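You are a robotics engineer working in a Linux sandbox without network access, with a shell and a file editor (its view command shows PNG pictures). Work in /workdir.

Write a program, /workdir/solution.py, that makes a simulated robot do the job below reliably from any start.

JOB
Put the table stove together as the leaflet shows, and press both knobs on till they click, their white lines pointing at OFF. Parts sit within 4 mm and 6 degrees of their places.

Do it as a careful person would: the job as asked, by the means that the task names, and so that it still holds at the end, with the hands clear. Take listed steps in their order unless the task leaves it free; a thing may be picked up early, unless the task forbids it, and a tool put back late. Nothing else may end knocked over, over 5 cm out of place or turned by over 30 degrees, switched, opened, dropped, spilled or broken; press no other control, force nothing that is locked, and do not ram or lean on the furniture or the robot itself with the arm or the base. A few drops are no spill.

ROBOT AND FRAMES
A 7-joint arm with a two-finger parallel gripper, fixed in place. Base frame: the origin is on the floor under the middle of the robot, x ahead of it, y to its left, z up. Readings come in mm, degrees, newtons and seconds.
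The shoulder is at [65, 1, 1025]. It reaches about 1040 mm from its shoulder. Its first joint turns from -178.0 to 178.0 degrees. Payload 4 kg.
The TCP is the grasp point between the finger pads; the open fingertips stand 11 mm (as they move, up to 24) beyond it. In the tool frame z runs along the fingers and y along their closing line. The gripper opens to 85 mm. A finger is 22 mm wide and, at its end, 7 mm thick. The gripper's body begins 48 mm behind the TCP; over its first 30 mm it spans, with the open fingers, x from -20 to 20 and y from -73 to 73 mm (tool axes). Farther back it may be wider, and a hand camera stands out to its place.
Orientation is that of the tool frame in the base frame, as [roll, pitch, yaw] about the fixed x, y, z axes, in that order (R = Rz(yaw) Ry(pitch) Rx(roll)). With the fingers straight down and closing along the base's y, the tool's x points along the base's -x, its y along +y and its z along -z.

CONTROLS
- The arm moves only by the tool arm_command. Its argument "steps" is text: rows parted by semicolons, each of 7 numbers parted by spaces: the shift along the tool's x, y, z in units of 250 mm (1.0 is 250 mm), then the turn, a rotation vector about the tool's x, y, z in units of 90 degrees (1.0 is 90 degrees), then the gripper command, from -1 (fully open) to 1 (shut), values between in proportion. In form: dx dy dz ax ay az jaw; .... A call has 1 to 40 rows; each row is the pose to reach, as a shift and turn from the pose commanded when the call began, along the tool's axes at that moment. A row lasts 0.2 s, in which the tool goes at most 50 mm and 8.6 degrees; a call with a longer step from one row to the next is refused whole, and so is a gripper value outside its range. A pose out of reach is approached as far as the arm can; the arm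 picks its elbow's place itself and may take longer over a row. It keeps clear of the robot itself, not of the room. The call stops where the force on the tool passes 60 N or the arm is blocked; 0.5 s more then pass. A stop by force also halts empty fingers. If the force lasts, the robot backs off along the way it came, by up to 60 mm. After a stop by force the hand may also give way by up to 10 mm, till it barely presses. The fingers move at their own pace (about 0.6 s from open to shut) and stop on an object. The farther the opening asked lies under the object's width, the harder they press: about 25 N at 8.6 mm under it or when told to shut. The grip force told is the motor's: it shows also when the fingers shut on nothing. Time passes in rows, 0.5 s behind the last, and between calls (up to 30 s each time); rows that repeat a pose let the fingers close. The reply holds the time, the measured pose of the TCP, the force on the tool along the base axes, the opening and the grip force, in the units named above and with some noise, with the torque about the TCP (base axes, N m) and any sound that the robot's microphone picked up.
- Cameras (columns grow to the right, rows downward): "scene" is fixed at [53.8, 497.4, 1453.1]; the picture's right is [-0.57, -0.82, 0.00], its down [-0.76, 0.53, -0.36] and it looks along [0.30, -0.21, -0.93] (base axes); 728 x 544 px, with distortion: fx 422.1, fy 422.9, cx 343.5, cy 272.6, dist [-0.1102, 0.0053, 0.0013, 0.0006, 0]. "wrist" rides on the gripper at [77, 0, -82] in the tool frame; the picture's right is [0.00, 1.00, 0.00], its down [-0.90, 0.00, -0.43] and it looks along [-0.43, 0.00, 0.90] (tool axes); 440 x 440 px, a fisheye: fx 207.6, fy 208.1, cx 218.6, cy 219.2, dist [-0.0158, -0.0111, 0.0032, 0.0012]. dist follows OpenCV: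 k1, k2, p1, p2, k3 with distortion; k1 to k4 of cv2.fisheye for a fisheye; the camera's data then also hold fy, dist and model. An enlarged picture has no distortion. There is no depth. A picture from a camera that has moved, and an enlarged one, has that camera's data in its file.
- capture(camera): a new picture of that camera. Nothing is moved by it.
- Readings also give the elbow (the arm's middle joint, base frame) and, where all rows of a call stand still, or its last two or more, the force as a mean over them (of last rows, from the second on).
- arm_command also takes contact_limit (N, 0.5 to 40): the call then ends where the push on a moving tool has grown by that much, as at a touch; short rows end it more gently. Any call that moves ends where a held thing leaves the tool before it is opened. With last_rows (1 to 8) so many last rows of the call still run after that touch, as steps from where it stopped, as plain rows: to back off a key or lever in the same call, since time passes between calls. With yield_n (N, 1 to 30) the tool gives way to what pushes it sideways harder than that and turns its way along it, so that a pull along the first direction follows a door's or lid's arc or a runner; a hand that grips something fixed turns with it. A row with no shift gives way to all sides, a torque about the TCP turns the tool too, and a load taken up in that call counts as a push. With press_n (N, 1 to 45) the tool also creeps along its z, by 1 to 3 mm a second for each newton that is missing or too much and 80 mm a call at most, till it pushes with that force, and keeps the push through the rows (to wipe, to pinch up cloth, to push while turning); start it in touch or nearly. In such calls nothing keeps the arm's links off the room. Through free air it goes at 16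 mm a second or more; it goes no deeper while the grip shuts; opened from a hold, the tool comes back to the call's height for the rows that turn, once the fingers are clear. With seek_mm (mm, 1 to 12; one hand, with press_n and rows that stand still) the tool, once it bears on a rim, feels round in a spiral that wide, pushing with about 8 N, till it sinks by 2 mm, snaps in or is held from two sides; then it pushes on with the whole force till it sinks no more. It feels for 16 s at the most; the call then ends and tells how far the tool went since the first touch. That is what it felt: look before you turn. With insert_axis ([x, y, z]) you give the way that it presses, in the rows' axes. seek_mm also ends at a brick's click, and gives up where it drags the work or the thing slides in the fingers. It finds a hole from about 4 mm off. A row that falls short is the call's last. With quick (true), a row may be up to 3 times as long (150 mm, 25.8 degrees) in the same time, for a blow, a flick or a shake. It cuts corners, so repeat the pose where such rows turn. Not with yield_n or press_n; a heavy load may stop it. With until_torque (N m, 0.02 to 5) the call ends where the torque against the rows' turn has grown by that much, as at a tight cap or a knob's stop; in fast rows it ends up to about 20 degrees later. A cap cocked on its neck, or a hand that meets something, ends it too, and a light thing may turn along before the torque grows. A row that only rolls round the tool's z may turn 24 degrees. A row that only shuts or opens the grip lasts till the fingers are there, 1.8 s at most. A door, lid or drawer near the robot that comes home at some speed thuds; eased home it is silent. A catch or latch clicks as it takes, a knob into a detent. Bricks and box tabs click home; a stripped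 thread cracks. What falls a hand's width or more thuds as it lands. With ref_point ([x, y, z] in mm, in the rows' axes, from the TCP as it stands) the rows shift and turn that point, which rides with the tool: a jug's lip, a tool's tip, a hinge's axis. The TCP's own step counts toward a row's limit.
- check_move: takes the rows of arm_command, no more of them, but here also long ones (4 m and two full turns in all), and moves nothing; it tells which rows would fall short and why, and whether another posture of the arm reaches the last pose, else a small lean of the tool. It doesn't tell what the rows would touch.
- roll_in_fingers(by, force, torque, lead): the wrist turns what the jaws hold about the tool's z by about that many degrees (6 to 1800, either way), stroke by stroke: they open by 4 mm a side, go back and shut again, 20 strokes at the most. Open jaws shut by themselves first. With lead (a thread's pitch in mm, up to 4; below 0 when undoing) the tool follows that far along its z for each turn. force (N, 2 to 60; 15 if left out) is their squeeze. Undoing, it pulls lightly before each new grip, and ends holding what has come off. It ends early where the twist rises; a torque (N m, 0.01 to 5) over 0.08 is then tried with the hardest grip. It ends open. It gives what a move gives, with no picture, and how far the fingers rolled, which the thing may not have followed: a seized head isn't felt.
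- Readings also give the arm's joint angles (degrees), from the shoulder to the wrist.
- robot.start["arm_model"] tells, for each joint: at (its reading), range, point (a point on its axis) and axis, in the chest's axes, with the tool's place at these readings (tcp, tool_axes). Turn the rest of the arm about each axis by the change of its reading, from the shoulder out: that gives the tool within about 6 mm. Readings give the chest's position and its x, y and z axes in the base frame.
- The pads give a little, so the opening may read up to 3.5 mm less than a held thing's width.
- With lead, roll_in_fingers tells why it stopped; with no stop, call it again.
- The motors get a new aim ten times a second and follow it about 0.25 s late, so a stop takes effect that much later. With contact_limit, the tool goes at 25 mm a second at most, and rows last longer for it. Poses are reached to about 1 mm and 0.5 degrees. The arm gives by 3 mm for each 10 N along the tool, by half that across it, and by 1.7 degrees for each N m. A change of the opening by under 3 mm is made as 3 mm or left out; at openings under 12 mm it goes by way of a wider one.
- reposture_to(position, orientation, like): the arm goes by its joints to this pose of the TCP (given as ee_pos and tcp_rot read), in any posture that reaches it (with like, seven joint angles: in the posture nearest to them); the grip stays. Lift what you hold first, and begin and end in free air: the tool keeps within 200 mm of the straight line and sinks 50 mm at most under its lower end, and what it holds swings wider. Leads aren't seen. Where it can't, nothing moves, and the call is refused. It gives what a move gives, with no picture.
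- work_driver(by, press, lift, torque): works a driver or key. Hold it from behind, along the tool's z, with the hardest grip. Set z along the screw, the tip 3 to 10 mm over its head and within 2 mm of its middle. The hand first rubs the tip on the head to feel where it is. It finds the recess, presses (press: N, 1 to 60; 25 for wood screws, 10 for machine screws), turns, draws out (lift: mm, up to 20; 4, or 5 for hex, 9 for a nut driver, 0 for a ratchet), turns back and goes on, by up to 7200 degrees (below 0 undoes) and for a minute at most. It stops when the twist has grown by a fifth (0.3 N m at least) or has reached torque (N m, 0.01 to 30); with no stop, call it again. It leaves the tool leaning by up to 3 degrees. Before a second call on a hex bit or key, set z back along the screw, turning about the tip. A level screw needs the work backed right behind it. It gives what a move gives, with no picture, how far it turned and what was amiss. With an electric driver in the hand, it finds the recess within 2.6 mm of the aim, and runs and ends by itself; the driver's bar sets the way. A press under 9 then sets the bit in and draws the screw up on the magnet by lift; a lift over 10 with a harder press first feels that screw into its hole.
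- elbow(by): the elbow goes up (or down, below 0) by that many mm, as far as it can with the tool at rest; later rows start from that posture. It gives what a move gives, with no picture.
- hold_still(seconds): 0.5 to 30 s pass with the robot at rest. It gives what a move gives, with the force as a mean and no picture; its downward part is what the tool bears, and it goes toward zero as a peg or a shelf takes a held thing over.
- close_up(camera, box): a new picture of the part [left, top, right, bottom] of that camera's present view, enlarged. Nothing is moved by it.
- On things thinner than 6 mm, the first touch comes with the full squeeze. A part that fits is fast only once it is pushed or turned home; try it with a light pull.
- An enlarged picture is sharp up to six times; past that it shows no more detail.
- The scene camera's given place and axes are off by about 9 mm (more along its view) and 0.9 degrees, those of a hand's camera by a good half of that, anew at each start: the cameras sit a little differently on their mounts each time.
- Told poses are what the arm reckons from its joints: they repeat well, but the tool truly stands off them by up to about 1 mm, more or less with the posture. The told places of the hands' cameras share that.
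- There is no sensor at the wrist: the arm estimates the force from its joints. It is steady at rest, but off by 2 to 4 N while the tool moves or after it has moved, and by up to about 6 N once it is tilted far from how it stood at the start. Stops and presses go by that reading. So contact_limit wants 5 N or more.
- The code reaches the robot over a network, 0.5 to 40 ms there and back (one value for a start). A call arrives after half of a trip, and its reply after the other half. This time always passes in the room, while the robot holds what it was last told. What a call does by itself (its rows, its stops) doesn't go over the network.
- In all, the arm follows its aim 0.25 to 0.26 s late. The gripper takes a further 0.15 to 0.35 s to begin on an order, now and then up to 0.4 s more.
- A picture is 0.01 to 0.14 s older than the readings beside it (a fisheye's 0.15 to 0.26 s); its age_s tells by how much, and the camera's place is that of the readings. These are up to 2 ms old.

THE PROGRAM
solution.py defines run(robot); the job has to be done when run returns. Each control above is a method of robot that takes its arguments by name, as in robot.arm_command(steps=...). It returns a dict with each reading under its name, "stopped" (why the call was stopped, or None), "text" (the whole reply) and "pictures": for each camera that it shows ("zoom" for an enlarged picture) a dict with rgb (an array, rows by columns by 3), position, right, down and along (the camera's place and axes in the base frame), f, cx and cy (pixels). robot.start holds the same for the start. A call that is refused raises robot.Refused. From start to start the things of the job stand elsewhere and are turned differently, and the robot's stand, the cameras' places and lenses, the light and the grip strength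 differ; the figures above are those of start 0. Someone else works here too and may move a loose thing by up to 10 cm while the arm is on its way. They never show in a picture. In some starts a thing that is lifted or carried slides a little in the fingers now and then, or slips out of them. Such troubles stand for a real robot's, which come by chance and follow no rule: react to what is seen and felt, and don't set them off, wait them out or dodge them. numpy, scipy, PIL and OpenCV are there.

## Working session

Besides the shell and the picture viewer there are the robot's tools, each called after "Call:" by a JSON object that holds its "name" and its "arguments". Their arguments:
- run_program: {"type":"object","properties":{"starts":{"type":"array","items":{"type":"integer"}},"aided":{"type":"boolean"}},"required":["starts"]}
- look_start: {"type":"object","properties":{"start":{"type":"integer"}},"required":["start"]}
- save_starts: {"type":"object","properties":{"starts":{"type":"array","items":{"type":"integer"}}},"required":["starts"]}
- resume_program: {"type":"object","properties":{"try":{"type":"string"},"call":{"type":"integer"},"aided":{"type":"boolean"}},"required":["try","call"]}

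Start 0 reads:
t: 0.0
ee_pos: [18.5, 375.8, 1115.3]
tcp_rot: [180.0, 0.0, -180.0]
ft_force: [0.0, 0.0, 0.0]
moment: [0.0, 0.0, 0.0]
finger_gap: 85.3
grip_force: 0.1
joint angles: [96.0, 8.8, -0.1, 84.1, 0.0, 87.2, 84.0]
elbow: [58.9, 63.9, 1441.0]
chest position: [-0.1, 0.2, 1024.8]
chest axes: [[1.0, 0.0004, 0.0], [-0.0004, 1.0, 0.0], [0.0, 0.0, 1.0]]
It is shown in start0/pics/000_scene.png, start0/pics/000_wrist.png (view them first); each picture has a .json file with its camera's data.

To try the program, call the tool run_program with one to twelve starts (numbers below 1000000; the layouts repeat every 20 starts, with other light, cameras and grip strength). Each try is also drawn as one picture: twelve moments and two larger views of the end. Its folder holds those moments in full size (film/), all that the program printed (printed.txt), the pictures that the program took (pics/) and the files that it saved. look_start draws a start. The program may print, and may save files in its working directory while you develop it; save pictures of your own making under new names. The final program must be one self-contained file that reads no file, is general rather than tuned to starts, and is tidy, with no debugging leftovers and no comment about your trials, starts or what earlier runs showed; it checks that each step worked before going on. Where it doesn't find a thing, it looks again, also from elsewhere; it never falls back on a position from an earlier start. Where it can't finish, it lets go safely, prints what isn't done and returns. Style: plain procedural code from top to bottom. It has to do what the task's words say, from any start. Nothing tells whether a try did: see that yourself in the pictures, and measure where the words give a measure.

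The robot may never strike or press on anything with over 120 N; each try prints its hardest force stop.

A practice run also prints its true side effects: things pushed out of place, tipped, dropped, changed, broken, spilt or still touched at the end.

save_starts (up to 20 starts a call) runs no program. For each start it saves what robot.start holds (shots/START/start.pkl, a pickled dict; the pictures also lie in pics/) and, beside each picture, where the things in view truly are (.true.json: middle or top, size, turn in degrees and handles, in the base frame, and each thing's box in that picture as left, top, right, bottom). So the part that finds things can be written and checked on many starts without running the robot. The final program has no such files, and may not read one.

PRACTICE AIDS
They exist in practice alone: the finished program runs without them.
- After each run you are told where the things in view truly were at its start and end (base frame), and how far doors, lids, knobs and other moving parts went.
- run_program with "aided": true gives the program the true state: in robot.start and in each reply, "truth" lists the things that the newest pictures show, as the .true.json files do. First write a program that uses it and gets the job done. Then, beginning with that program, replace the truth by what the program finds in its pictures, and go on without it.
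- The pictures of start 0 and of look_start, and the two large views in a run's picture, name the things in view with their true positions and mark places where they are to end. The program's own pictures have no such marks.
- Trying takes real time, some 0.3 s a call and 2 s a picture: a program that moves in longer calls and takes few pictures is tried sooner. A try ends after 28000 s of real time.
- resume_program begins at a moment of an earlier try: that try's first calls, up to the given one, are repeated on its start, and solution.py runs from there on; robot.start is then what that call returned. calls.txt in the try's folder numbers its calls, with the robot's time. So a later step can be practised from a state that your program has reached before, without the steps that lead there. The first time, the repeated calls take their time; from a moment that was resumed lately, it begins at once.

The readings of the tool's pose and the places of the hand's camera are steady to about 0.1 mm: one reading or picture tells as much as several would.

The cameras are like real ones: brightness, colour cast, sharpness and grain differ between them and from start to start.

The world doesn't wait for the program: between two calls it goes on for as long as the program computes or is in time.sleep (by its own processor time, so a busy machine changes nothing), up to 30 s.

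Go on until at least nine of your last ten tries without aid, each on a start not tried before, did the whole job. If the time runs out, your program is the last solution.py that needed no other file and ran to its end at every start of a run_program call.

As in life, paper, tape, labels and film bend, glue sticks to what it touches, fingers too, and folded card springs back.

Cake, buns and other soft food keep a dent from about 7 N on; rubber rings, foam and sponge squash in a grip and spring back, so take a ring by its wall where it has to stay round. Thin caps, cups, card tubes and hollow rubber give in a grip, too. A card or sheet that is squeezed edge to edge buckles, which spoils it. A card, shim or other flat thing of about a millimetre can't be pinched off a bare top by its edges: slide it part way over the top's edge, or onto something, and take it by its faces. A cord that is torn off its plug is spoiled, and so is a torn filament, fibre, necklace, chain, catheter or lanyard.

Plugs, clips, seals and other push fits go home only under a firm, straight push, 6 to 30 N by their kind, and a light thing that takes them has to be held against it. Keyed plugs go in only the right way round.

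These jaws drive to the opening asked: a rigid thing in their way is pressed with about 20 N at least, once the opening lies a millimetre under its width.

```bash
cd /workdir; ls -laR . | head -50; cat start0/pics/*.json; nproc; free -g; python3 -c "import cv2, scipy, numpy; print(cv2.__version__, scipy.__version__, numpy.__version__)"; pip list 2>/dev/null
```

```text
.:
total 16
drwxr-xr-x  4 agent agent 4096 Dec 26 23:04 .
drwxr-xr-x 22 root  root  4096 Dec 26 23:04 ..
drwxr-xr-x  2 agent agent 4096 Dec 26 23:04 pics
drwxr-xr-x  3 agent agent 4096 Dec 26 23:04 start0

./pics:
total 8
drwxr-xr-x 2 agent agent 4096 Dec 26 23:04 .
drwxr-xr-x 4 agent agent 4096 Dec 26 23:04 ..

./start0:
total 12
drwxr-xr-x 3 agent agent 4096 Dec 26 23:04 .
drwxr-xr-x 4 agent agent 4096 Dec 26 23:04 ..
drwxr-xr-x 2 agent agent 4096 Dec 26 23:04 pics

./start0/pics:
total 784
drwxr-xr-x 2 agent agent   4096 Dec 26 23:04 .
drwxr-xr-x 3 agent agent   4096 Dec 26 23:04 ..
-rw-r--r-- 1 agent agent    273 Jan  1  1970 000_scene.json
-rw-r--r-- 1 agent agent 489358 Jan  1  1970 000_scene.png
-rw-r--r-- 1 agent agent    271 Jan  1  1970 000_wrist.json
-rw-r--r-- 1 agent agent 294351 Jan  1  1970 000_wrist.png
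{"position": [53.8, 497.4, 1453.1], "right": [-0.5727, -0.8198, 0.0], "down": [-0.7644, 0.534, -0.3613], "along": [0.2962, -0.2069, -0.9324], "f": 422.1, "cx": 343.5, "cy": 272.6, "fy": 422.9, "dist": [-0.1102, 0.0053, 0.0013, 0.0006, 0], "model": "radial", "age_s": 0.016}{"position": [-57.7, 375.1, 1196.7], "right": [-0.0002, 1.0, -0.001], "down": [0.9022, 0.0007, 0.4312], "along": [0.4312, -0.0009, -0.9022], "f": 207.6, "cx": 218.6, "cy": 219.2, "fy": 208.1, "dist": [-0.0158, -0.0111, 0.0032, 0.0012], "model": "fisheye", "age_s": 0.229}2
               total        used        free      shared  buff/cache   available
Mem:               3           0           3           0           0           3
Swap:              0           0           0
4.12.0 1.16.1 2.3.5
```

View /workdir/start0/pics/000_scene.png

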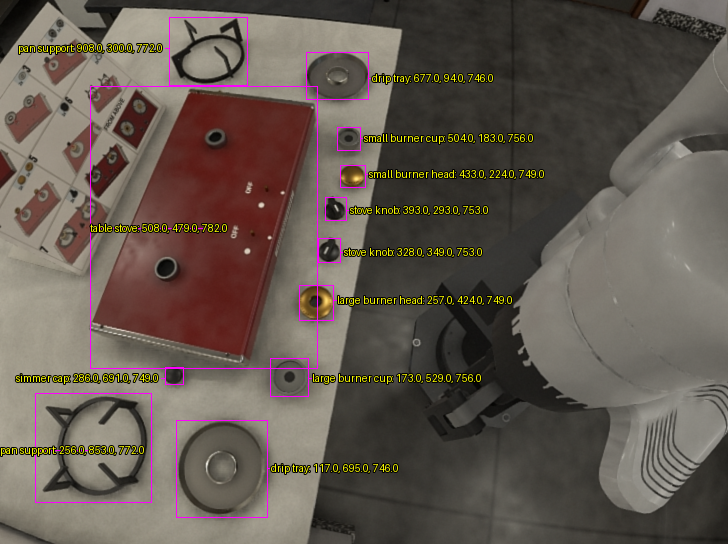

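View /workdir/start0/pics/000_wrist.png

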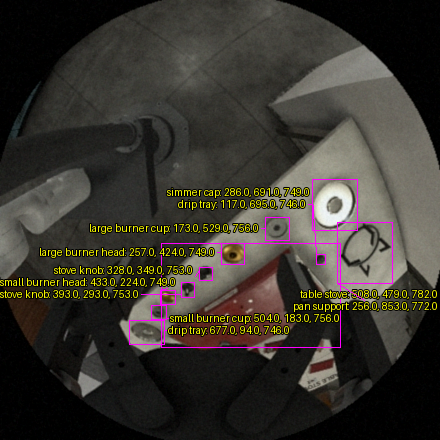

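Call:
{"name": "save_starts", "arguments": {"starts": [0,1,2,3,4,5,6,7,8,9,10,11,12,13,14,15,16,17,18,19]}}

```text
shots/0: start.pkl, pics/000_scene.true.json, pics/000_wrist.true.json
shots/1: start.pkl, pics/000_scene.true.json, pics/000_wrist.true.json
shots/2: start.pkl, pics/000_scene.true.json, pics/000_wrist.true.json
shots/3: start.pkl, pics/000_scene.true.json, pics/000_wrist.true.json
shots/4: start.pkl, pics/000_scene.true.json, pics/000_wrist.true.json
shots/5: start.pkl, pics/000_scene.true.json, pics/000_wrist.true.json
shots/6: start.pkl, pics/000_scene.true.json, pics/000_wrist.true.json
shots/7: start.pkl, pics/000_scene.true.json, pics/000_wrist.true.json
shots/8: start.pkl, pics/000_scene.true.json, pics/000_wrist.true.json
shots/9: start.pkl, pics/000_scene.true.json, pics/000_wrist.true.json
shots/10: start.pkl, pics/000_scene.true.json, pics/000_wrist.true.json
shots/11: start.pkl, pics/000_scene.true.json, pics/000_wrist.true.json
shots/12: start.pkl, pics/000_scene.true.json, pics/000_wrist.true.json
shots/13: start.pkl, pics/000_scene.true.json, pics/000_wrist.true.json
shots/14: start.pkl, pics/000_scene.true.json, pics/000_wrist.true.json
shots/15: start.pkl, pics/000_scene.true.json, pics/000_wrist.true.json
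shots/16: start.pkl, pics/000_scene.true.json, pics/000_wrist.true.json
shots/17: start.pkl, pics/000_scene.true.json, pics/000_wrist.true.json
shots/18: start.pkl, pics/000_scene.true.json, pics/000_wrist.true.json
shots/19: start.pkl, pics/000_scene.true.json, pics/000_wrist.true.json
```

Call:
{"name": "look_start", "arguments": {"start": 1}}

```text
t: 0.0
ee_pos: [79.8, 452.7, 1042.8]
tcp_rot: [-180.0, 0.0, -179.9]
ft_force: [0.0, 0.0, 0.0]
moment: [0.0, 0.0, 0.0]
finger_gap: 85.3
grip_force: 0.1
joint angles: [87.4, 20.3, 0.2, 82.0, -0.1, 77.7, 92.8]
elbow: [71.9, 146.2, 1418.9]
chest position: [0.3, -0.1, 1024.8]
chest axes: [[1.0, 0.0004, 0.0], [-0.0004, 1.0, 0.0], [0.0, 0.0, 1.0]]
pictures: runs/002_start1/pics/000_scene.png, runs/002_start1/pics/000_wrist.png
```

```bash
cd /workdir; ls -R shots/0 runs; cat shots/0/pics/000_scene.true.json; python3 -c "
import pickle
d=pickle.load(open('shots/0/start.pkl','rb'))
for k,v in d.items():
    if k=='pictures':
        for c,p in v.items(): print(c,{a:(b if a!='rgb' else b.shape) for a,b in p.items()})
    else: print(k,v)
"
```

```text
runs:
002_start1

runs/002_start1:
pics

runs/002_start1/pics:
000_scene.json
000_scene.png
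000_wrist.json
000_wrist.png

shots/0:
pics
start.pkl

shots/0/pics:
000_scene.json
000_scene.png
000_scene.true.json
000_wrist.json
000_wrist.png
000_wrist.true.json
{"time_s": 0.0, "things": [{"name": "table stove", "centre": [508.0, 479.0, 782.0], "size": [542.0, 270.0, 84.0], "yaw": -46.0, "tilt": 0, "foot_top_z": [740.0, 824.0], "box": [90, 86, 317, 368]}, {"name": "drip tray", "centre": [117.0, 695.0, 746.0], "size": [140.0, 140.0, 12.0], "yaw": -61.0, "tilt": 0, "foot_top_z": [740.0, 752.0], "box": [176, 420, 267, 517]}, {"name": "large burner cup", "centre": [173.0, 529.0, 756.0], "size": [59.0, 59.0, 32.0], "yaw": 41.0, "tilt": 0, "foot_top_z": [740.0, 772.0], "box": [270, 358, 308, 396]}, {"name": "large burner head", "centre": [257.0, 424.0, 749.0], "size": [59.0, 59.0, 19.0], "yaw": -8.0, "tilt": 0, "foot_top_z": [740.0, 759.0], "box": [299, 285, 333, 320]}, {"name": "pan support", "centre": [256.0, 853.0, 772.0], "size": [158.0, 158.0, 64.0], "yaw": 63.0, "tilt": 0, "foot_top_z": [740.0, 804.0], "box": [35, 393, 151, 502]}, {"name": "drip tray", "centre": [677.0, 94.0, 746.0], "size": [140.0, 140.0, 12.0], "yaw": 42.0, "tilt": 0, "foot_top_z": [740.0, 752.0], "box": [306, 52, 368, 99]}, {"name": "small burner cup", "centre": [504.0, 183.0, 756.0], "size": [47.0, 47.0, 32.0], "yaw": 35.0, "tilt": 0, "foot_top_z": [740.0, 772.0], "box": [337, 127, 360, 150]}, {"name": "small burner head", "centre": [433.0, 224.0, 749.0], "size": [47.0, 47.0, 19.0], "yaw": -37.0, "tilt": 0, "foot_top_z": [740.0, 759.0], "box": [340, 165, 365, 187]}, {"name": "pan support", "centre": [908.0, 300.0, 772.0], "size": [158.0, 158.0, 64.0], "yaw": 52.0, "tilt": 0, "foot_top_z": [740.0, 804.0], "box": [169, 17, 247, 85]}, {"name": "simmer cap", "centre": [286.0, 691.0, 749.0], "size":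 [28.0, 28.0, 19.0], "yaw": -103.0, "tilt": 0, "foot_top_z": [740.0, 759.0], "box": [165, 367, 183, 384]}, {"name": "stove knob", "centre": [328.0, 349.0, 753.0], "size": [40.0, 40.0, 26.0], "yaw": 32.0, "tilt": 0, "foot_top_z": [740.0, 766.0], "box": [318, 238, 340, 262]}, {"name": "stove knob", "centre": [393.0, 293.0, 753.0], "size": [40.0, 40.0, 26.0], "yaw": 82.0, "tilt": 0, "foot_top_z": [740.0, 766.0], "box": [325, 197, 346, 220]}]}stopped None
text t: 0.0
ee_pos: [18.5, 375.8, 1115.3]
tcp_rot: [180.0, 0.0, -180.0]
ft_force: [0.0, 0.0, 0.0]
moment: [0.0, 0.0, 0.0]
finger_gap: 85.3
grip_force: 0.1
joint angles: [96.0, 8.8, -0.1, 84.1, 0.0, 87.2, 84.0]
elbow: [58.9, 63.9, 1441.0]
chest position: [-0.1, 0.2, 1024.8]
chest axes: [[1.0, 0.0004, 0.0], [-0.0004, 1.0, 0.0], [0.0, 0.0, 1.0]]
t 0.0
ee_pos [18.5, 375.8, 1115.3]
tcp_rot [180.0, 0.0, -180.0]
ft_force [0.0, 0.0, 0.0]
moment [0.0, 0.0, 0.0]
finger_gap 85.3
grip_force 0.1
joint angles [96.0, 8.8, -0.1, 84.1, 0.0, 87.2, 84.0]
elbow [58.9, 63.9, 1441.0]
chest position [-0.1, 0.2, 1024.8]
chest axes [[1.0, 0.0004, 0.0], [-0.0004, 1.0, 0.0], [0.0, 0.0, 1.0]]
scene {'position': array([  53.8,  497.4, 1453.1]), 'right': array([-0.5727, -0.8198,  0.    ]), 'down': array([-0.7644,  0.534 , -0.3613]), 'along': array([ 0.2962, -0.2069, -0.9324]), 'f': 422.1, 'cx': 343.5, 'cy': 272.6, 'fy': 422.9, 'dist': array([-0.1102,  0.0053,  0.0013,  0.0006,  0.    ]), 'model': 'radial', 'age_s': 0.016, 'rgb': (544, 728, 3)}
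wrist {'position': array([ -57.7,  375.1, 1196.7]), 'right': array([-2.e-04,  1.e+00, -1.e-03]), 'down': array([9.022e-01, 7.000e-04, 4.312e-01]), 'along': array([ 4.312e-01, -9.000e-04, -9.022e-01]), 'f': 207.6, 'cx': 218.6, 'cy': 219.2, 'fy': 208.1, 'dist': array([-0.0158, -0.0111,  0.0032,  0.0012]), 'model': 'fisheye', 'age_s': 0.229, 'rgb': (440, 440, 3)}
arm_model {'at': [95.98, 8.76, -0.07, 84.12, -0.02, 87.16, 83.96], 'range': [[-175.0, 175.0], [-126.0, 126.0], [-175.0, 175.0], [2.0, 145.0], [-175.0, 175.0], [-117.0, 117.0], [-175.0, 175.0]], 'point': [[60.0, 0.0, -128.4], [65.3, 0.6, 0.0], [68.4, 33.1, 207.9], [58.7, 64.3, 415.9], [30.4, 270.6, 405.4], [19.1, 375.8, 400.1], [18.8, 375.7, 232.6]], 'axis': [[0.0, 0.0, 1.0], [-0.9946, -0.1041, 0.0], [0.0159, -0.1515, -0.9883], [-0.9944, -0.1054, 0.0002], [0.1052, -0.9932, 0.0502], [-0.9944, -0.1053, 0.0006], [0.0005, 0.0007, 1.0]], 'slides': [False, False, False, False, False, False, False], 'tcp': [18.7, 375.6, 90.6], 'tool_axes': [[-1.0, -0.0001, 0.0005], [-0.0001, 1.0, -0.0007], [-0.0005, -0.0007, -1.0]]}
```

View /workdir/runs/002_start1/pics/000_scene.png

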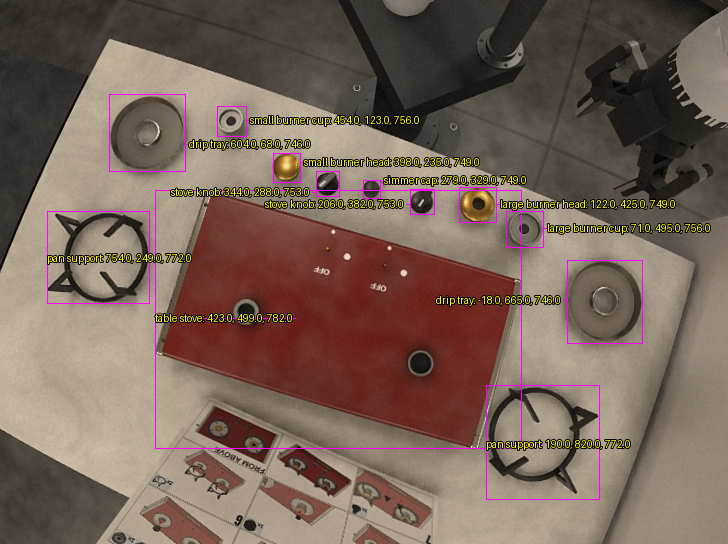

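```bash
cd /workdir; mkdir -p v; python3 -c "
import cv2,numpy as np
for k in range(0,20,6):
    ims=[cv2.resize(cv2.imread(f'shots/{i}/pics/000_scene.png'),(640,478)) if i<20 else np.zeros((478,640,3),np.uint8) for i in range(k,k+6)]
    for i,im in enumerate(ims): cv2.putText(im,str(k+i),(5,25),0,0.9,(0,255,255),2)
    cv2.imwrite(f'v/m{k}.png',np.vstack([np.hstack(ims[:3]),np.hstack(ims[3:])]))
"
python3 -c "
import json,pickle,numpy as np
for i in range(20):
    d=pickle.load(open(f'shots/{i}/start.pkl','rb'))
    p=d['pictures']['scene']
    print(i,d['ee_pos'],d['tcp_rot'],'cam',p['position'],p['along'],p['f'],p['rgb'].shape, d['pictures']['wrist']['f'], d['pictures']['wrist']['rgb'].shape)
    t=json.load(open(f'shots/{i}/pics/000_scene.true.json'))['things']
    s=t[0]; a=np.radians(s['yaw']); R=np.array([[np.cos(a),np.sin(a)],[-np.sin(a),np.cos(a)]])
    print('   ',s['name'],s['centre'],s['size'],s['yaw'],s['foot_top_z'],len(t))
    print('   ',' | '.join(x['name'].replace('burner ','').replace('stove ','')+' %d,%d'%tuple(R@(np.array(x['centre'][:2])-s['centre'][:2]))+' %dx%d'%(x['size'][0],x['size'][2]) for x in t[1:]))
"
```

```text
0 [18.5, 375.8, 1115.3] [180.0, 0.0, -180.0] cam [  53.8  497.4 1453.1] [ 0.2962 -0.2069 -0.9324] 422.1 (544, 728, 3) 207.6 (440, 440, 3)
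    table stove [508.0, 479.0, 782.0] [542.0, 270.0, 84.0] -46.0 [740.0, 824.0] 12
    drip tray -426,-131 140x12 | large cup -268,-206 59x32 | large head -134,-218 59x19 | pan support -444,78 158x64 | drip tray 394,-145 140x12 | small cup 210,-208 47x32 | small head 131,-231 47x19 | pan support 406,163 158x64 | simmer cap -306,-12 28x19 | knob -31,-219 40x26 | knob 53,-211 40x26
1 [79.8, 452.7, 1042.8] [-180.0, 0.0, -179.9] cam [ 399.5  498.8 1452.2] [-0.04   -0.093  -0.9949] 416.4 (544, 728, 3) 207.6 (440, 440, 3)
    table stove [423.0, 499.0, 782.0] [542.0, 270.0, 84.0] -40.0 [740.0, 824.0] 12
    drip tray -444,-156 140x12 | large cup -267,-229 59x32 | large head -183,-250 59x19 | pan support -384,96 158x64 | drip tray 415,-213 140x12 | small cup 265,-268 47x32 | small head 150,-218 47x19 | pan support 414,21 158x64 | simmer cap -1,-222 28x19 | knob -91,-229 40x26 | knob 75,-212 40x26
2 [-3.5, 375.3, 1090.3] [-180.0, -0.1, -180.0] cam [ 217.2  647.2 1452.9] [-0.2196 -0.2236 -0.9496] 381.0 (544, 728, 3) 207.6 (440, 440, 3)
    table stove [455.0, 521.0, 782.0] [542.0, 270.0, 84.0] -52.0 [740.0, 824.0] 12
    drip tray -453,-257 140x12 | large cup -262,-268 59x32 | large head -143,-257 59x19 | pan support -413,16 158x64 | drip tray 504,-170 140x12 | small cup 358,-171 47x32 | small head 173,-196 47x19 | pan support 453,119 158x64 | simmer cap -68,-263 28x19 | knob 18,-262 40x26 | knob 89,-229 40x26
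3 [418.4, 284.6, 1114.3] [179.9, 0.0, -179.9] cam [ 221.2  646.1 1452.9] [ 0.0959 -0.3063 -0.9471] 374.8 (544, 728, 3) 207.6 (440, 440, 3)
    table stove [452.0, 430.0, 782.0] [542.0, 270.0, 84.0] -45.0 [740.0, 824.0] 12
    drip tray -441,-93 140x12 | large cup -272,-192 59x32 | large head -181,-188 59x19 | pan support -417,121 158x64 | drip tray 461,-147 140x12 | small cup 275,-217 47x32 | small head 166,-199 47x19 | pan support 452,173 158x64 | simmer cap -3,-170 28x19 | knob -101,-197 40x26 | knob 60,-225 40x26
4 [490.4, 140.2, 1058.5] [-180.0, 0.0, -180.0] cam [  56.6  502.4 1454.3] [ 0.5179  0.1888 -0.8344] 384.8 (544, 728, 3) 207.6 (440, 440, 3)
    table stove [444.0, 446.0, 782.0] [542.0, 270.0, 84.0] -46.0 [740.0, 824.0] 12
    drip tray -384,-175 140x12 | large cup -210,-200 59x32 | large head -75,-206 59x19 | pan support -386,178 158x64 | drip tray 472,-190 140x12 | small cup 246,-243 47x32 | small head 155,-255 47x19 | pan support 416,30 158x64 | simmer cap -76,-280 28x19 | knob 1,-290 40x26 | knob 77,-246 40x26
5 [351.0, 338.0, 1065.3] [179.9, 0.2, -179.8] cam [ 221.2 -637.8 1461.6] [ 0.0931  0.959  -0.2675] 398.2 (544, 728, 3) 207.6 (440, 440, 3)
    table stove [592.0, 456.0, 782.0] [542.0, 270.0, 84.0] 137.0 [740.0, 824.0] 12
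    drip tray 476,180 140x12 | large cup 289,205 59x32 | large head 194,234 59x19 | pan support 400,-110 158x64 | drip tray -391,163 140x12 | small cup 38,278 47x32 | small head -91,269 47x19 | pan support -412,-49 158x64 | simmer cap 16,217 28x19 | knob 93,193 40x26 | knob -99,194 40x26
6 [167.0, 337.2, 1098.4] [-180.0, 0.0, 180.0] cam [ 401.   647.3 1452.6] [ 0.0742 -0.2114 -0.9746] 405.3 (544, 728, 3) 207.6 (440, 440, 3)
    table stove [540.0, 508.0, 782.0] [542.0, 270.0, 84.0] -43.0 [740.0, 824.0] 12
    drip tray -431,-170 140x12 | large cup -190,-254 59x32 | large head -55,-217 59x19 | pan support -405,70 158x64 | drip tray 442,-253 140x12 | small cup 254,-238 47x32 | small head 180,-244 47x19 | pan support 442,69 158x64 | simmer cap 34,-207 28x19 | knob 37,-285 40x26 | knob 118,-190 40x26
7 [108.4, 405.9, 1077.1] [179.9, 0.1, 179.9] cam [ 398.8  647.2 1452.6] [-0.0899 -0.2136 -0.9728] 384.4 (544, 728, 3) 207.6 (440, 440, 3)
    table stove [476.0, 511.0, 782.0] [542.0, 270.0, 84.0] -49.0 [740.0, 824.0] 12
    drip tray -406,-232 140x12 | large cup -248,-258 59x32 | large head -109,-226 59x19 | pan support -410,-23 158x64 | drip tray 444,-119 140x12 | small cup 277,-183 47x32 | small head 192,-243 47x19 | pan support 449,136 158x64 | simmer cap -37,-224 28x19 | knob 39,-218 40x26 | knob 107,-246 40x26
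8 [396.9, 201.4, 1108.9] [179.9, -0.2, 180.0] cam [  56.5  501.3 1453.1] [ 0.5105  0.1048 -0.8535] 389.3 (544, 728, 3) 207.6 (440, 440, 3)
    table stove [503.0, 438.0, 782.0] [542.0, 270.0, 84.0] -51.0 [740.0, 824.0] 12
    drip tray -381,-231 140x12 | large cup -200,-254 59x32 | large head -118,-241 59x19 | pan support -442,49 158x64 | drip tray 426,-113 140x12 | small cup 260,-201 47x32 | small head 173,-203 47x19 | pan support 426,127 158x64 | simmer cap -24,-235 28x19 | knob 29,-200 40x26 | knob 100,-196 40x26
9 [412.7, 282.2, 1093.6] [-180.0, 0.0, -180.0] cam [ 400.4 -639.9 1457.1] [ 0.0268  0.79   -0.6126] 427.8 (544, 728, 3) 207.6 (440, 440, 3)
    table stove [569.0, 458.0, 782.0] [542.0, 270.0, 84.0] -46.0 [740.0, 824.0] 12
    drip tray -454,-159 140x12 | large cup -270,-206 59x32 | large head -122,-214 59x19 | pan support -464,74 158x64 | drip tray 391,-126 140x12 | small cup 172,-209 47x32 | small head 325,79 47x19 | pan support 467,104 158x64 | simmer cap -83,-286 28x19 | knob -24,-238 40x26 | knob 56,-220 40x26
10 [211.4, 311.2, 1118.4] [180.0, 0.0, -179.9] cam [ 397.7  644.8 1453.6] [-0.1812 -0.4138 -0.8922] 396.9 (544, 728, 3) 207.6 (440, 440, 3)
    table stove [378.0, 494.0, 782.0] [542.0, 270.0, 84.0] -41.0 [740.0, 824.0] 12
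    drip tray -490,-141 140x12 | large cup -290,-215 59x32 | large head -184,-221 59x19 | pan support -398,106 158x64 | drip tray 367,-183 140x12 | small cup 233,-267 47x32 | small head 144,-217 47x19 | pan support 410,-8 158x64 | simmer cap -101,-202 28x19 | knob -40,-240 40x26 | knob 35,-237 40x26
11 [444.4, 118.5, 1068.6] [180.0, 0.0, 180.0] cam [ 227.  -490.5 1300. ] [ 0.5501  0.7393 -0.3884] 396.8 (544, 728, 3) 207.6 (440, 440, 3)
    table stove [545.0, 402.0, 782.0] [542.0, 270.0, 84.0] -45.0 [740.0, 824.0] 12
    drip tray -526,-179 140x12 | large cup -391,-201 59x32 | large head -222,-200 59x19 | pan support -475,144 158x64 | drip tray 434,-224 140x12 | small cup 296,-178 47x32 | small head 197,-186 47x19 | pan support 408,65 158x64 | simmer cap -171,-281 28x19 | knob -139,-184 40x26 | knob 10,-214 40x26
12 [21.8, 376.1, 1094.4] [180.0, -0.1, -179.9] cam [ 399.   646.2 1452.8] [-0.0807 -0.3027 -0.9497] 391.7 (544, 728, 3) 207.6 (440, 440, 3)
    table stove [498.0, 456.0, 782.0] [542.0, 270.0, 84.0] -49.0 [740.0, 824.0] 12
    drip tray -414,-225 140x12 | large cup -268,-243 59x32 | large head -160,-248 59x19 | pan support -407,13 158x64 | drip tray 433,-117 140x12 | small cup 252,-195 47x32 | small head 168,-203 47x19 | pan support 380,107 158x64 | simmer cap -83,-241 28x19 | knob -18,-201 40x26 | knob 73,-245 40x26
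13 [459.8, 289.3, 1035.2] [179.9, 0.0, -180.0] cam [ 397.9  646.7 1452.8] [-0.1631 -0.2587 -0.9521] 393.7 (544, 728, 3) 207.6 (440, 440, 3)
    table stove [512.0, 482.0, 782.0] [542.0, 270.0, 84.0] -42.0 [740.0, 824.0] 12
    drip tray -445,-181 140x12 | large cup -270,-216 59x32 | large head -175,-211 59x19 | pan support -398,133 158x64 | drip tray 427,-147 140x12 | small cup 219,-223 47x32 | small head 127,-213 47x19 | pan support 445,77 158x64 | simmer cap -110,-215 28x19 | knob -32,-223 40x26 | knob 53,-203 40x26
14 [330.3, 314.6, 1043.5] [180.0, 0.0, -180.0] cam [ 399.5  646.6 1452.7] [-0.0383 -0.2673 -0.9629] 398.3 (544, 728, 3) 207.6 (440, 440, 3)
    table stove [449.0, 584.0, 782.0] [542.0, 270.0, 84.0] -44.0 [740.0, 824.0] 12
    drip tray -425,-234 140x12 | large cup -210,-250 59x32 | large head -77,-212 59x19 | pan support -404,9 158x64 | drip tray 514,-156 140x12 | small cup 282,-222 47x32 | small head 342,-133 47x19 | pan support 494,116 158x64 | simmer cap -275,-227 28x19 | knob 73,-180 40x26 | knob 168,-250 40x26
15 [265.8, 328.0, 1078.4] [179.7, -0.1, 179.8] cam [ 403.5 -640.7 1455.9] [ 0.271   0.7243 -0.634 ] 421.3 (544, 728, 3) 207.6 (440, 440, 3)
    table stove [529.0, 460.0, 782.0] [542.0, 270.0, 84.0] -43.0 [740.0, 824.0] 12
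    drip tray -406,-205 140x12 | large cup -224,-232 59x32 | large head -147,-252 59x19 | pan support -445,137 158x64 | drip tray 377,-148 140x12 | small cup 148,-289 47x32 | small head 174,-214 47x19 | pan support 418,58 158x64 | simmer cap -53,-197 28x19 | knob -62,-263 40x26 | knob 44,-275 40x26
16 [237.8, 290.8, 1113.6] [-179.9, -0.1, -180.0] cam [ 398.1  496.9 1452.7] [-0.1453 -0.248  -0.9578] 392.5 (544, 728, 3) 207.6 (440, 440, 3)
    table stove [413.0, 507.0, 782.0] [542.0, 270.0, 84.0] -52.0 [740.0, 824.0] 12
    drip tray -425,-265 140x12 | large cup -161,-259 59x32 | large head -47,-265 59x19 | pan support -412,-45 158x64 | drip tray 506,-42 140x12 | small cup 275,-253 47x32 | small head 306,-181 47x19 | pan support 450,139 158x64 | simmer cap 217,-186 28x19 | knob 57,-257 40x26 | knob 134,-286 40x26
17 [224.9, 401.2, 1080.9] [180.0, 0.0, -180.0] cam [ 401.4 -490.8 1456.3] [ 0.1111  0.7231 -0.6818] 397.6 (544, 728, 3) 207.6 (440, 440, 3)
    table stove [484.0, 368.0, 782.0] [542.0, 270.0, 84.0] -44.0 [740.0, 824.0] 12
    drip tray -404,-142 140x12 | large cup -265,-220 59x32 | large head -147,-227 59x19 | pan support -384,83 158x64 | drip tray 373,-118 140x12 | small cup 218,-206 47x32 | small head 142,-193 47x19 | pan support 421,135 158x64 | simmer cap -1,-193 28x19 | knob -65,-223 40x26 | knob 69,-255 40x26
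18 [452.6, 81.0, 1047.1] [-179.9, 0.1, -179.9] cam [  51.4  645.9 1452. ] [ 0.1108 -0.3238 -0.9396] 374.8 (544, 728, 3) 207.6 (440, 440, 3)
    table stove [420.0, 418.0, 782.0] [542.0, 270.0, 84.0] -47.0 [740.0, 824.0] 12
    drip tray -508,-183 140x12 | large cup -331,-221 59x32 | large head -188,-216 59x19 | pan support -474,82 158x64 | drip tray 421,-144 140x12 | small cup 286,-176 47x32 | small head 157,-198 47x19 | pan support 400,86 158x64 | simmer cap -102,-227 28x19 | knob -39,-203 40x26 | knob 49,-192 40x26
19 [473.2, 26.5, 1098.7] [-179.9, 0.2, -179.9] cam [  53.1  499.4 1452.6] [ 0.2413 -0.0505 -0.9691] 374.8 (544, 728, 3) 207.6 (440, 440, 3)
    table stove [462.0, 504.0, 782.0] [542.0, 270.0, 84.0] -51.0 [740.0, 824.0] 12
    drip tray -469,-259 140x12 | large cup -325,-207 59x32 | large head -156,-261 59x19 | pan support -446,-2 158x64 | drip tray 454,-97 140x12 | small cup 296,-213 47x32 | small head 173,-257 47x19 | pan support 394,183 158x64 | simmer cap -74,-271 28x19 | knob 5,-239 40x26 | knob 84,-239 40x26
```

View /workdir/v/m0.png

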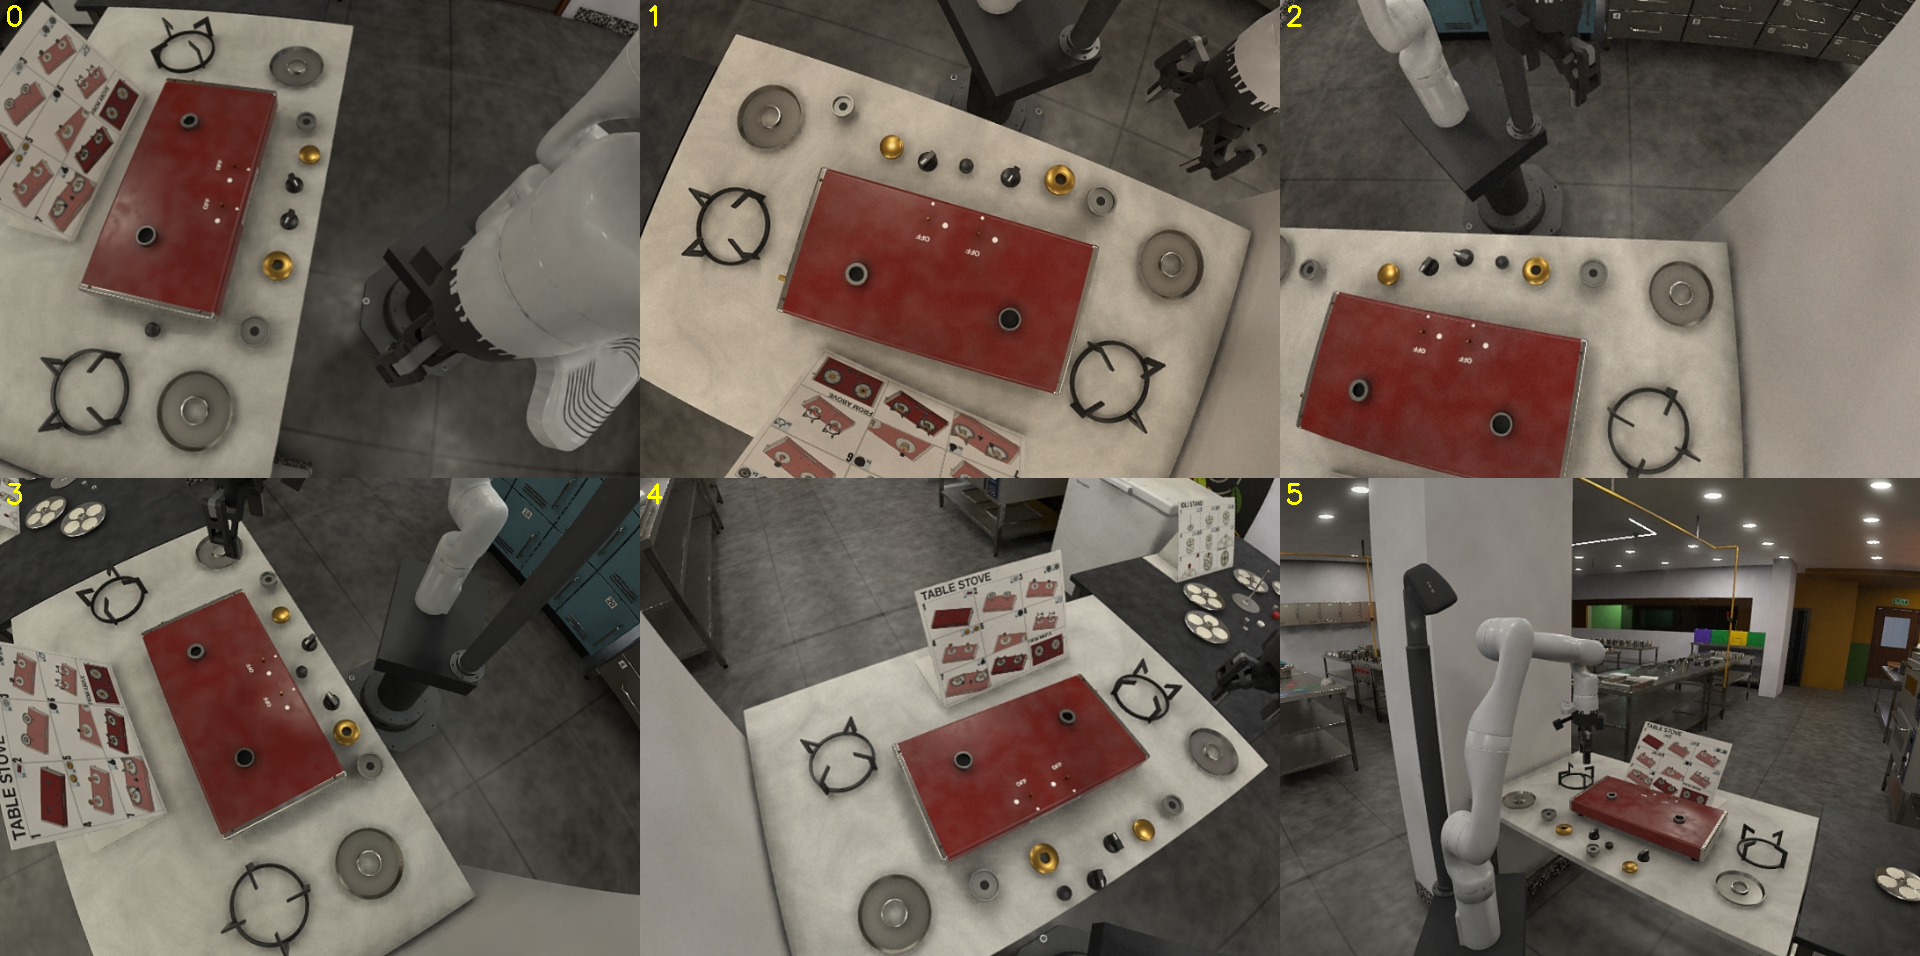

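View /workdir/v/m6.png

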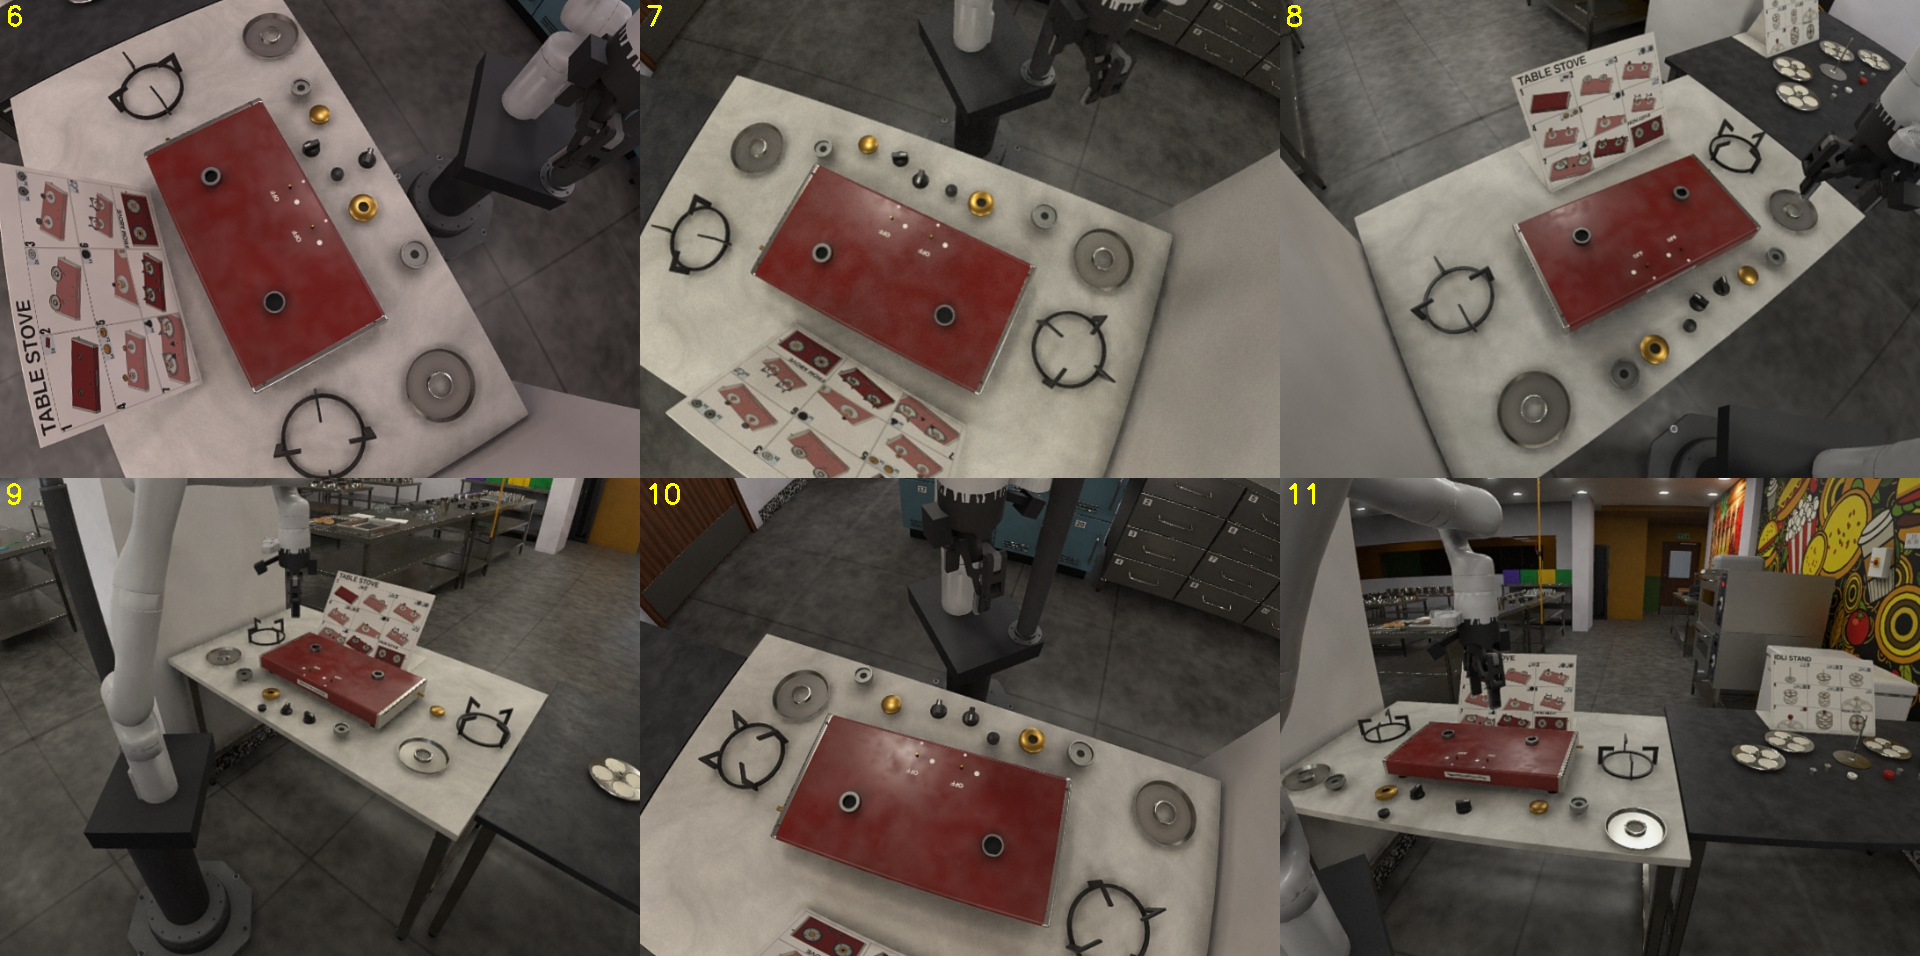

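View /workdir/v/m12.png

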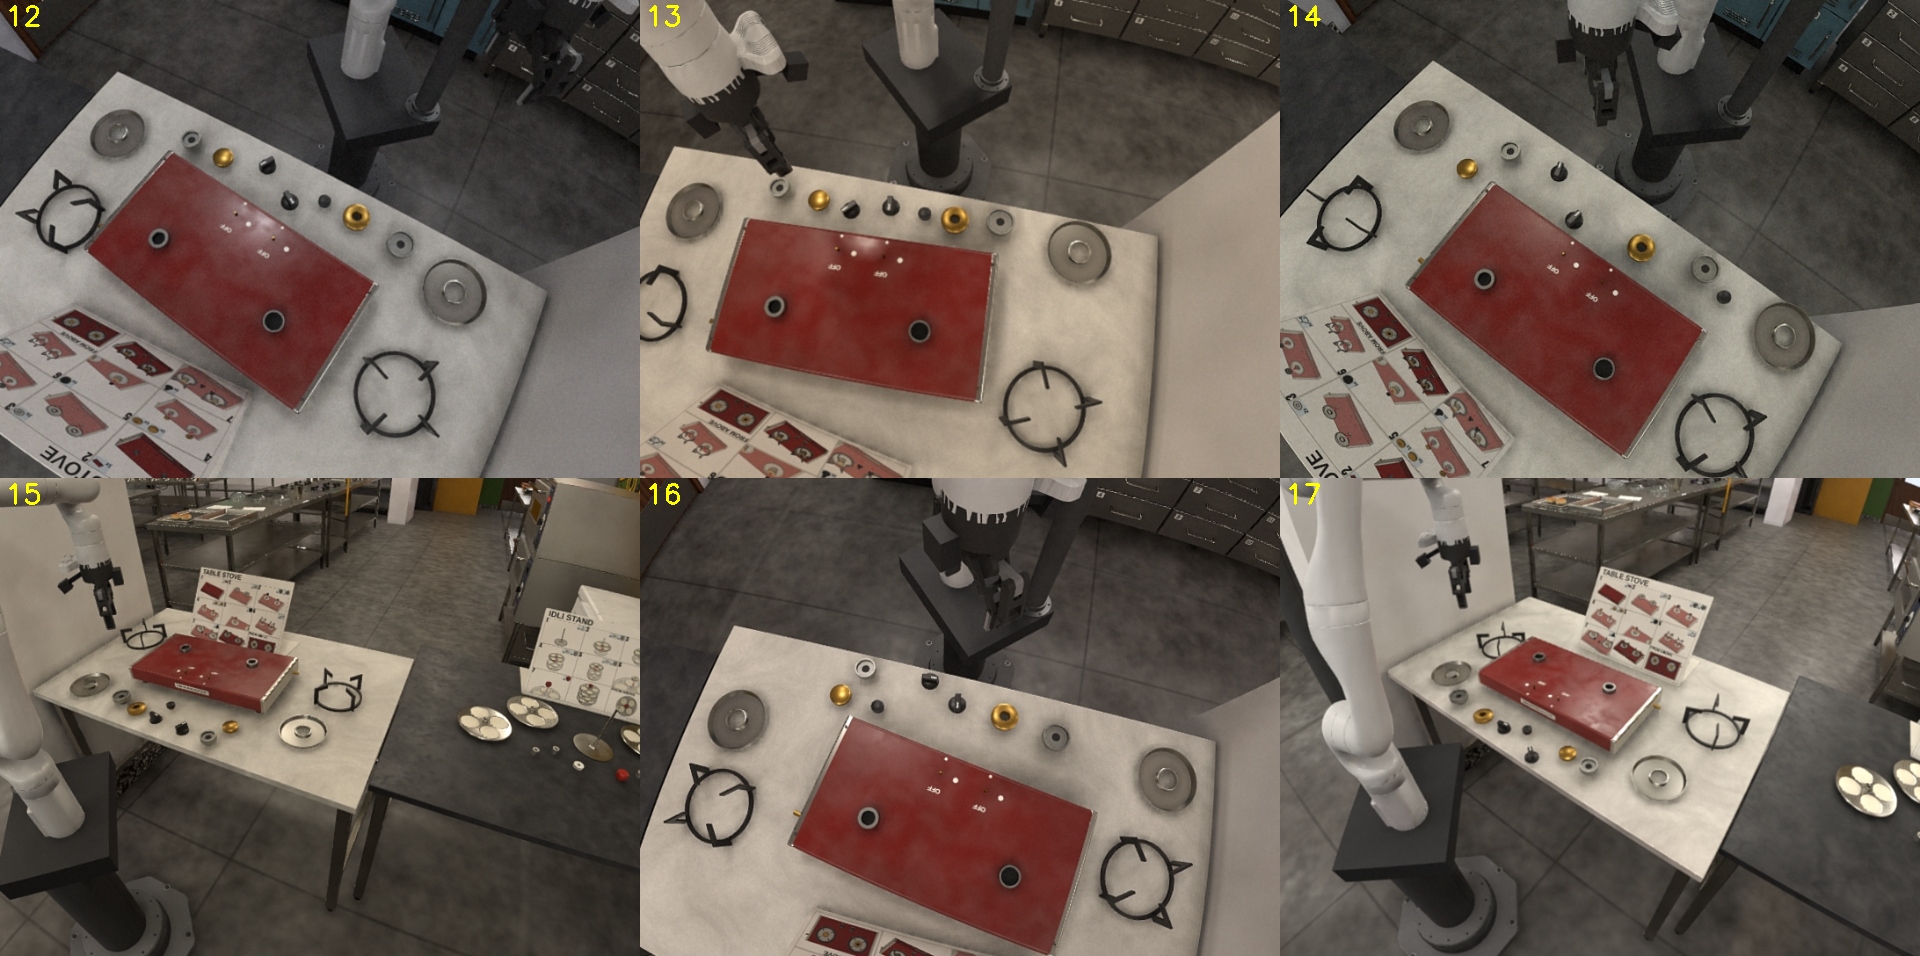

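```bash
cd /workdir; cat > solution.py <<'EOF'
import numpy as np, cv2
def run(robot):
    print(robot.start.get('truth'))
    def z(name, box):
        r = robot.close_up(camera='scene', box=box)
        p = r['pictures']['zoom']
        print(name, p['rgb'].shape, {k: v for k, v in p.items() if k != 'rgb'}, r['text'])
        cv2.imwrite(name + '.png', p['rgb'][..., ::-1])
    z('leaf', [305, 75, 495, 265])
    z('leafa', [310, 100, 400, 190])
    z('leafb', [390, 90, 490, 190])
    z('leafc', [325, 170, 415, 260])
    z('leafd', [400, 150, 495, 245])
    z('knobs', [415, 320, 515, 400])
    z('parts1', [370, 400, 480, 500])
    z('parts2', [500, 350, 630, 480])
    z('tray', [235, 440, 345, 544])
    z('pan', [170, 265, 280, 375])
EOF
```

```text
(no output)
```

Call:
{"name": "run_program", "arguments": {"starts": [4], "aided": true}}

```text
start 4: the program ran to its end; ended at 0 s after 10 calls; force stops 0; side effects: none; picture: runs/003_start4/film.png
truly, at the start (base frame, mm): table stove middle [444.0, 446.0, 782.0], turned -46.0 degrees; drip tray middle [51.0, 601.0, 746.0], turned 122.0 degrees; large burner cup middle [153.0, 458.0, 756.0], turned 62.0 degrees; large burner head middle [243.0, 357.0, 749.0], turned -69.0 degrees; pan support middle [304.0, 848.0, 772.0], turned -39.0 degrees; drip tray middle [635.0, -26.0, 746.0], turned -27.0 degrees; small burner cup middle [440.0, 99.0, 756.0], turned 87.0 degrees; small burner head middle [368.0, 157.0, 749.0], turned -31.0 degrees; pan support middle [755.0, 168.0, 772.0], turned -30.0 degrees; simmer cap middle [189.0, 306.0, 749.0], turned -48.0 degrees; stove knob middle [236.0, 243.0, 753.0], turned 110.0 degrees; stove knob middle [320.0, 219.0, 753.0], turned -50.0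 degrees
truly, at the end (base frame, mm): table stove middle [444.0, 446.0, 782.0], turned -46.0 degrees; drip tray middle [51.0, 601.0, 746.0], turned 122.0 degrees; large burner cup middle [153.0, 458.0, 756.0], turned 62.0 degrees; large burner head middle [243.0, 357.0, 749.0], turned -69.0 degrees; pan support middle [304.0, 848.0, 772.0], turned -39.0 degrees; drip tray middle [635.0, -26.0, 746.0], turned -27.0 degrees; small burner cup middle [440.0, 99.0, 756.0], turned 87.0 degrees; small burner head middle [368.0, 157.0, 749.0], turned -31.0 degrees; pan support middle [755.0, 168.0, 772.0], turned -30.0 degrees; simmer cap middle [189.0, 306.0, 749.0], turned -48.0 degrees; stove knob middle [236.0, 243.0, 753.0], turned 110.0 degrees; stove knob middle [320.0, 219.0, 753.0], turned -50.0 degrees
cx': 296.0, 'cy': 1020.9, 'age_s': 0.07} 5.77 times; it has an f, cx and cy of its own
leafb (543, 728, 3) {'position': array([  56.6,  502.4, 1454.3]), 'right': array([ 0.3426, -0.9395,  0.    ]), 'down': array([-0.7839, -0.2858, -0.5512]), 'along': array([ 0.5179,  0.1888, -0.8344]), 'f': 1937.2, 'cx': -139.5, 'cy': 960.9, 'age_s': 0.11} 5.03 times; it has an f, cx and cy of its own
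leafc (543, 728, 3) {'position': array([  56.6,  502.4, 1454.3]), 'right': array([ 0.3426, -0.9395,  0.    ]), 'down': array([-0.7839, -0.2858, -0.5512]), 'along': array([ 0.5179,  0.1888, -0.8344]), 'f': 2293.0, 'cx': 204.2, 'cy': 617.8, 'age_s': 0.083} 5.96 times; it has an f, cx and cy of its own
leafd (543, 728, 3) {'position': array([  56.6,  502.4, 1454.3]), 'right': array([ 0.3426, -0.9395,  0.    ]), 'down': array([-0.7839, -0.2858, -0.5512]), 'along': array([ 0.5179,  0.1888, -0.8344]), 'f': 2117.7, 'cx': -221.7, 'cy': 695.1, 'age_s': 0.113} 5.50 times; it has an f, cx and cy of its own
knobs (543, 728, 3) {'position': array([  56.6,  502.4, 1454.3]), 'right': array([ 0.3426, -0.9395,  0.    ]), 'down': array([-0.7839, -0.2858, -0.5512]), 'along': array([ 0.5179,  0.1888, -0.8344]), 'f': 2486.1, 'cx': -441.5, 'cy': -306.9, 'age_s': 0.086} 6.46 times; it has an f, cx and cy of its own
parts1 (543, 728, 3) {'position': array([  56.6,  502.4, 1454.3]), 'right': array([ 0.3426, -0.9395,  0.    ]), 'down': array([-0.7839, -0.2858, -0.5512]), 'along': array([ 0.5179,  0.1888, -0.8344]), 'f': 1877.7, 'cx': -53.3, 'cy': -627.4, 'age_s': 0.126} 4.88 times; it has an f, cx and cy of its own
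parts2 (543, 728, 3) {'position': array([  56.6,  502.4, 1454.3]), 'right': array([ 0.3426, -0.9395,  0.    ]), 'down': array([-0.7839, -0.2858, -0.5512]), 'along': array([ 0.5179,  0.1888, -0.8344]), 'f': 1369.8, 'cx': -492.1, 'cy': -281.2, 'age_s': 0.089} 3.56 times; it has an f, cx and cy of its own
tray (543, 728, 3) {'position': array([  56.6,  502.4, 1454.3]), 'right': array([ 0.3426, -0.9395,  0.    ]), 'down': array([-0.7839, -0.2858, -0.5512]), 'along': array([ 0.5179,  0.1888, -0.8344]), 'f': 1737.8, 'cx': 623.9, 'cy': -769.6, 'age_s': 0.073} 4.52 times; it has an f, cx and cy of its own
pan (543, 728, 3) {'position': array([  56.6,  502.4, 1454.3]), 'right': array([ 0.3426, -0.9395,  0.    ]), 'down': array([-0.7839, -0.2858, -0.5512]), 'along': array([ 0.5179,  0.1888, -0.8344]), 'f': 1844.5, 'cx': 946.2, 'cy': 37.7, 'age_s': 0.103} 4.79 times; it has an f, cx and cy of its own
```

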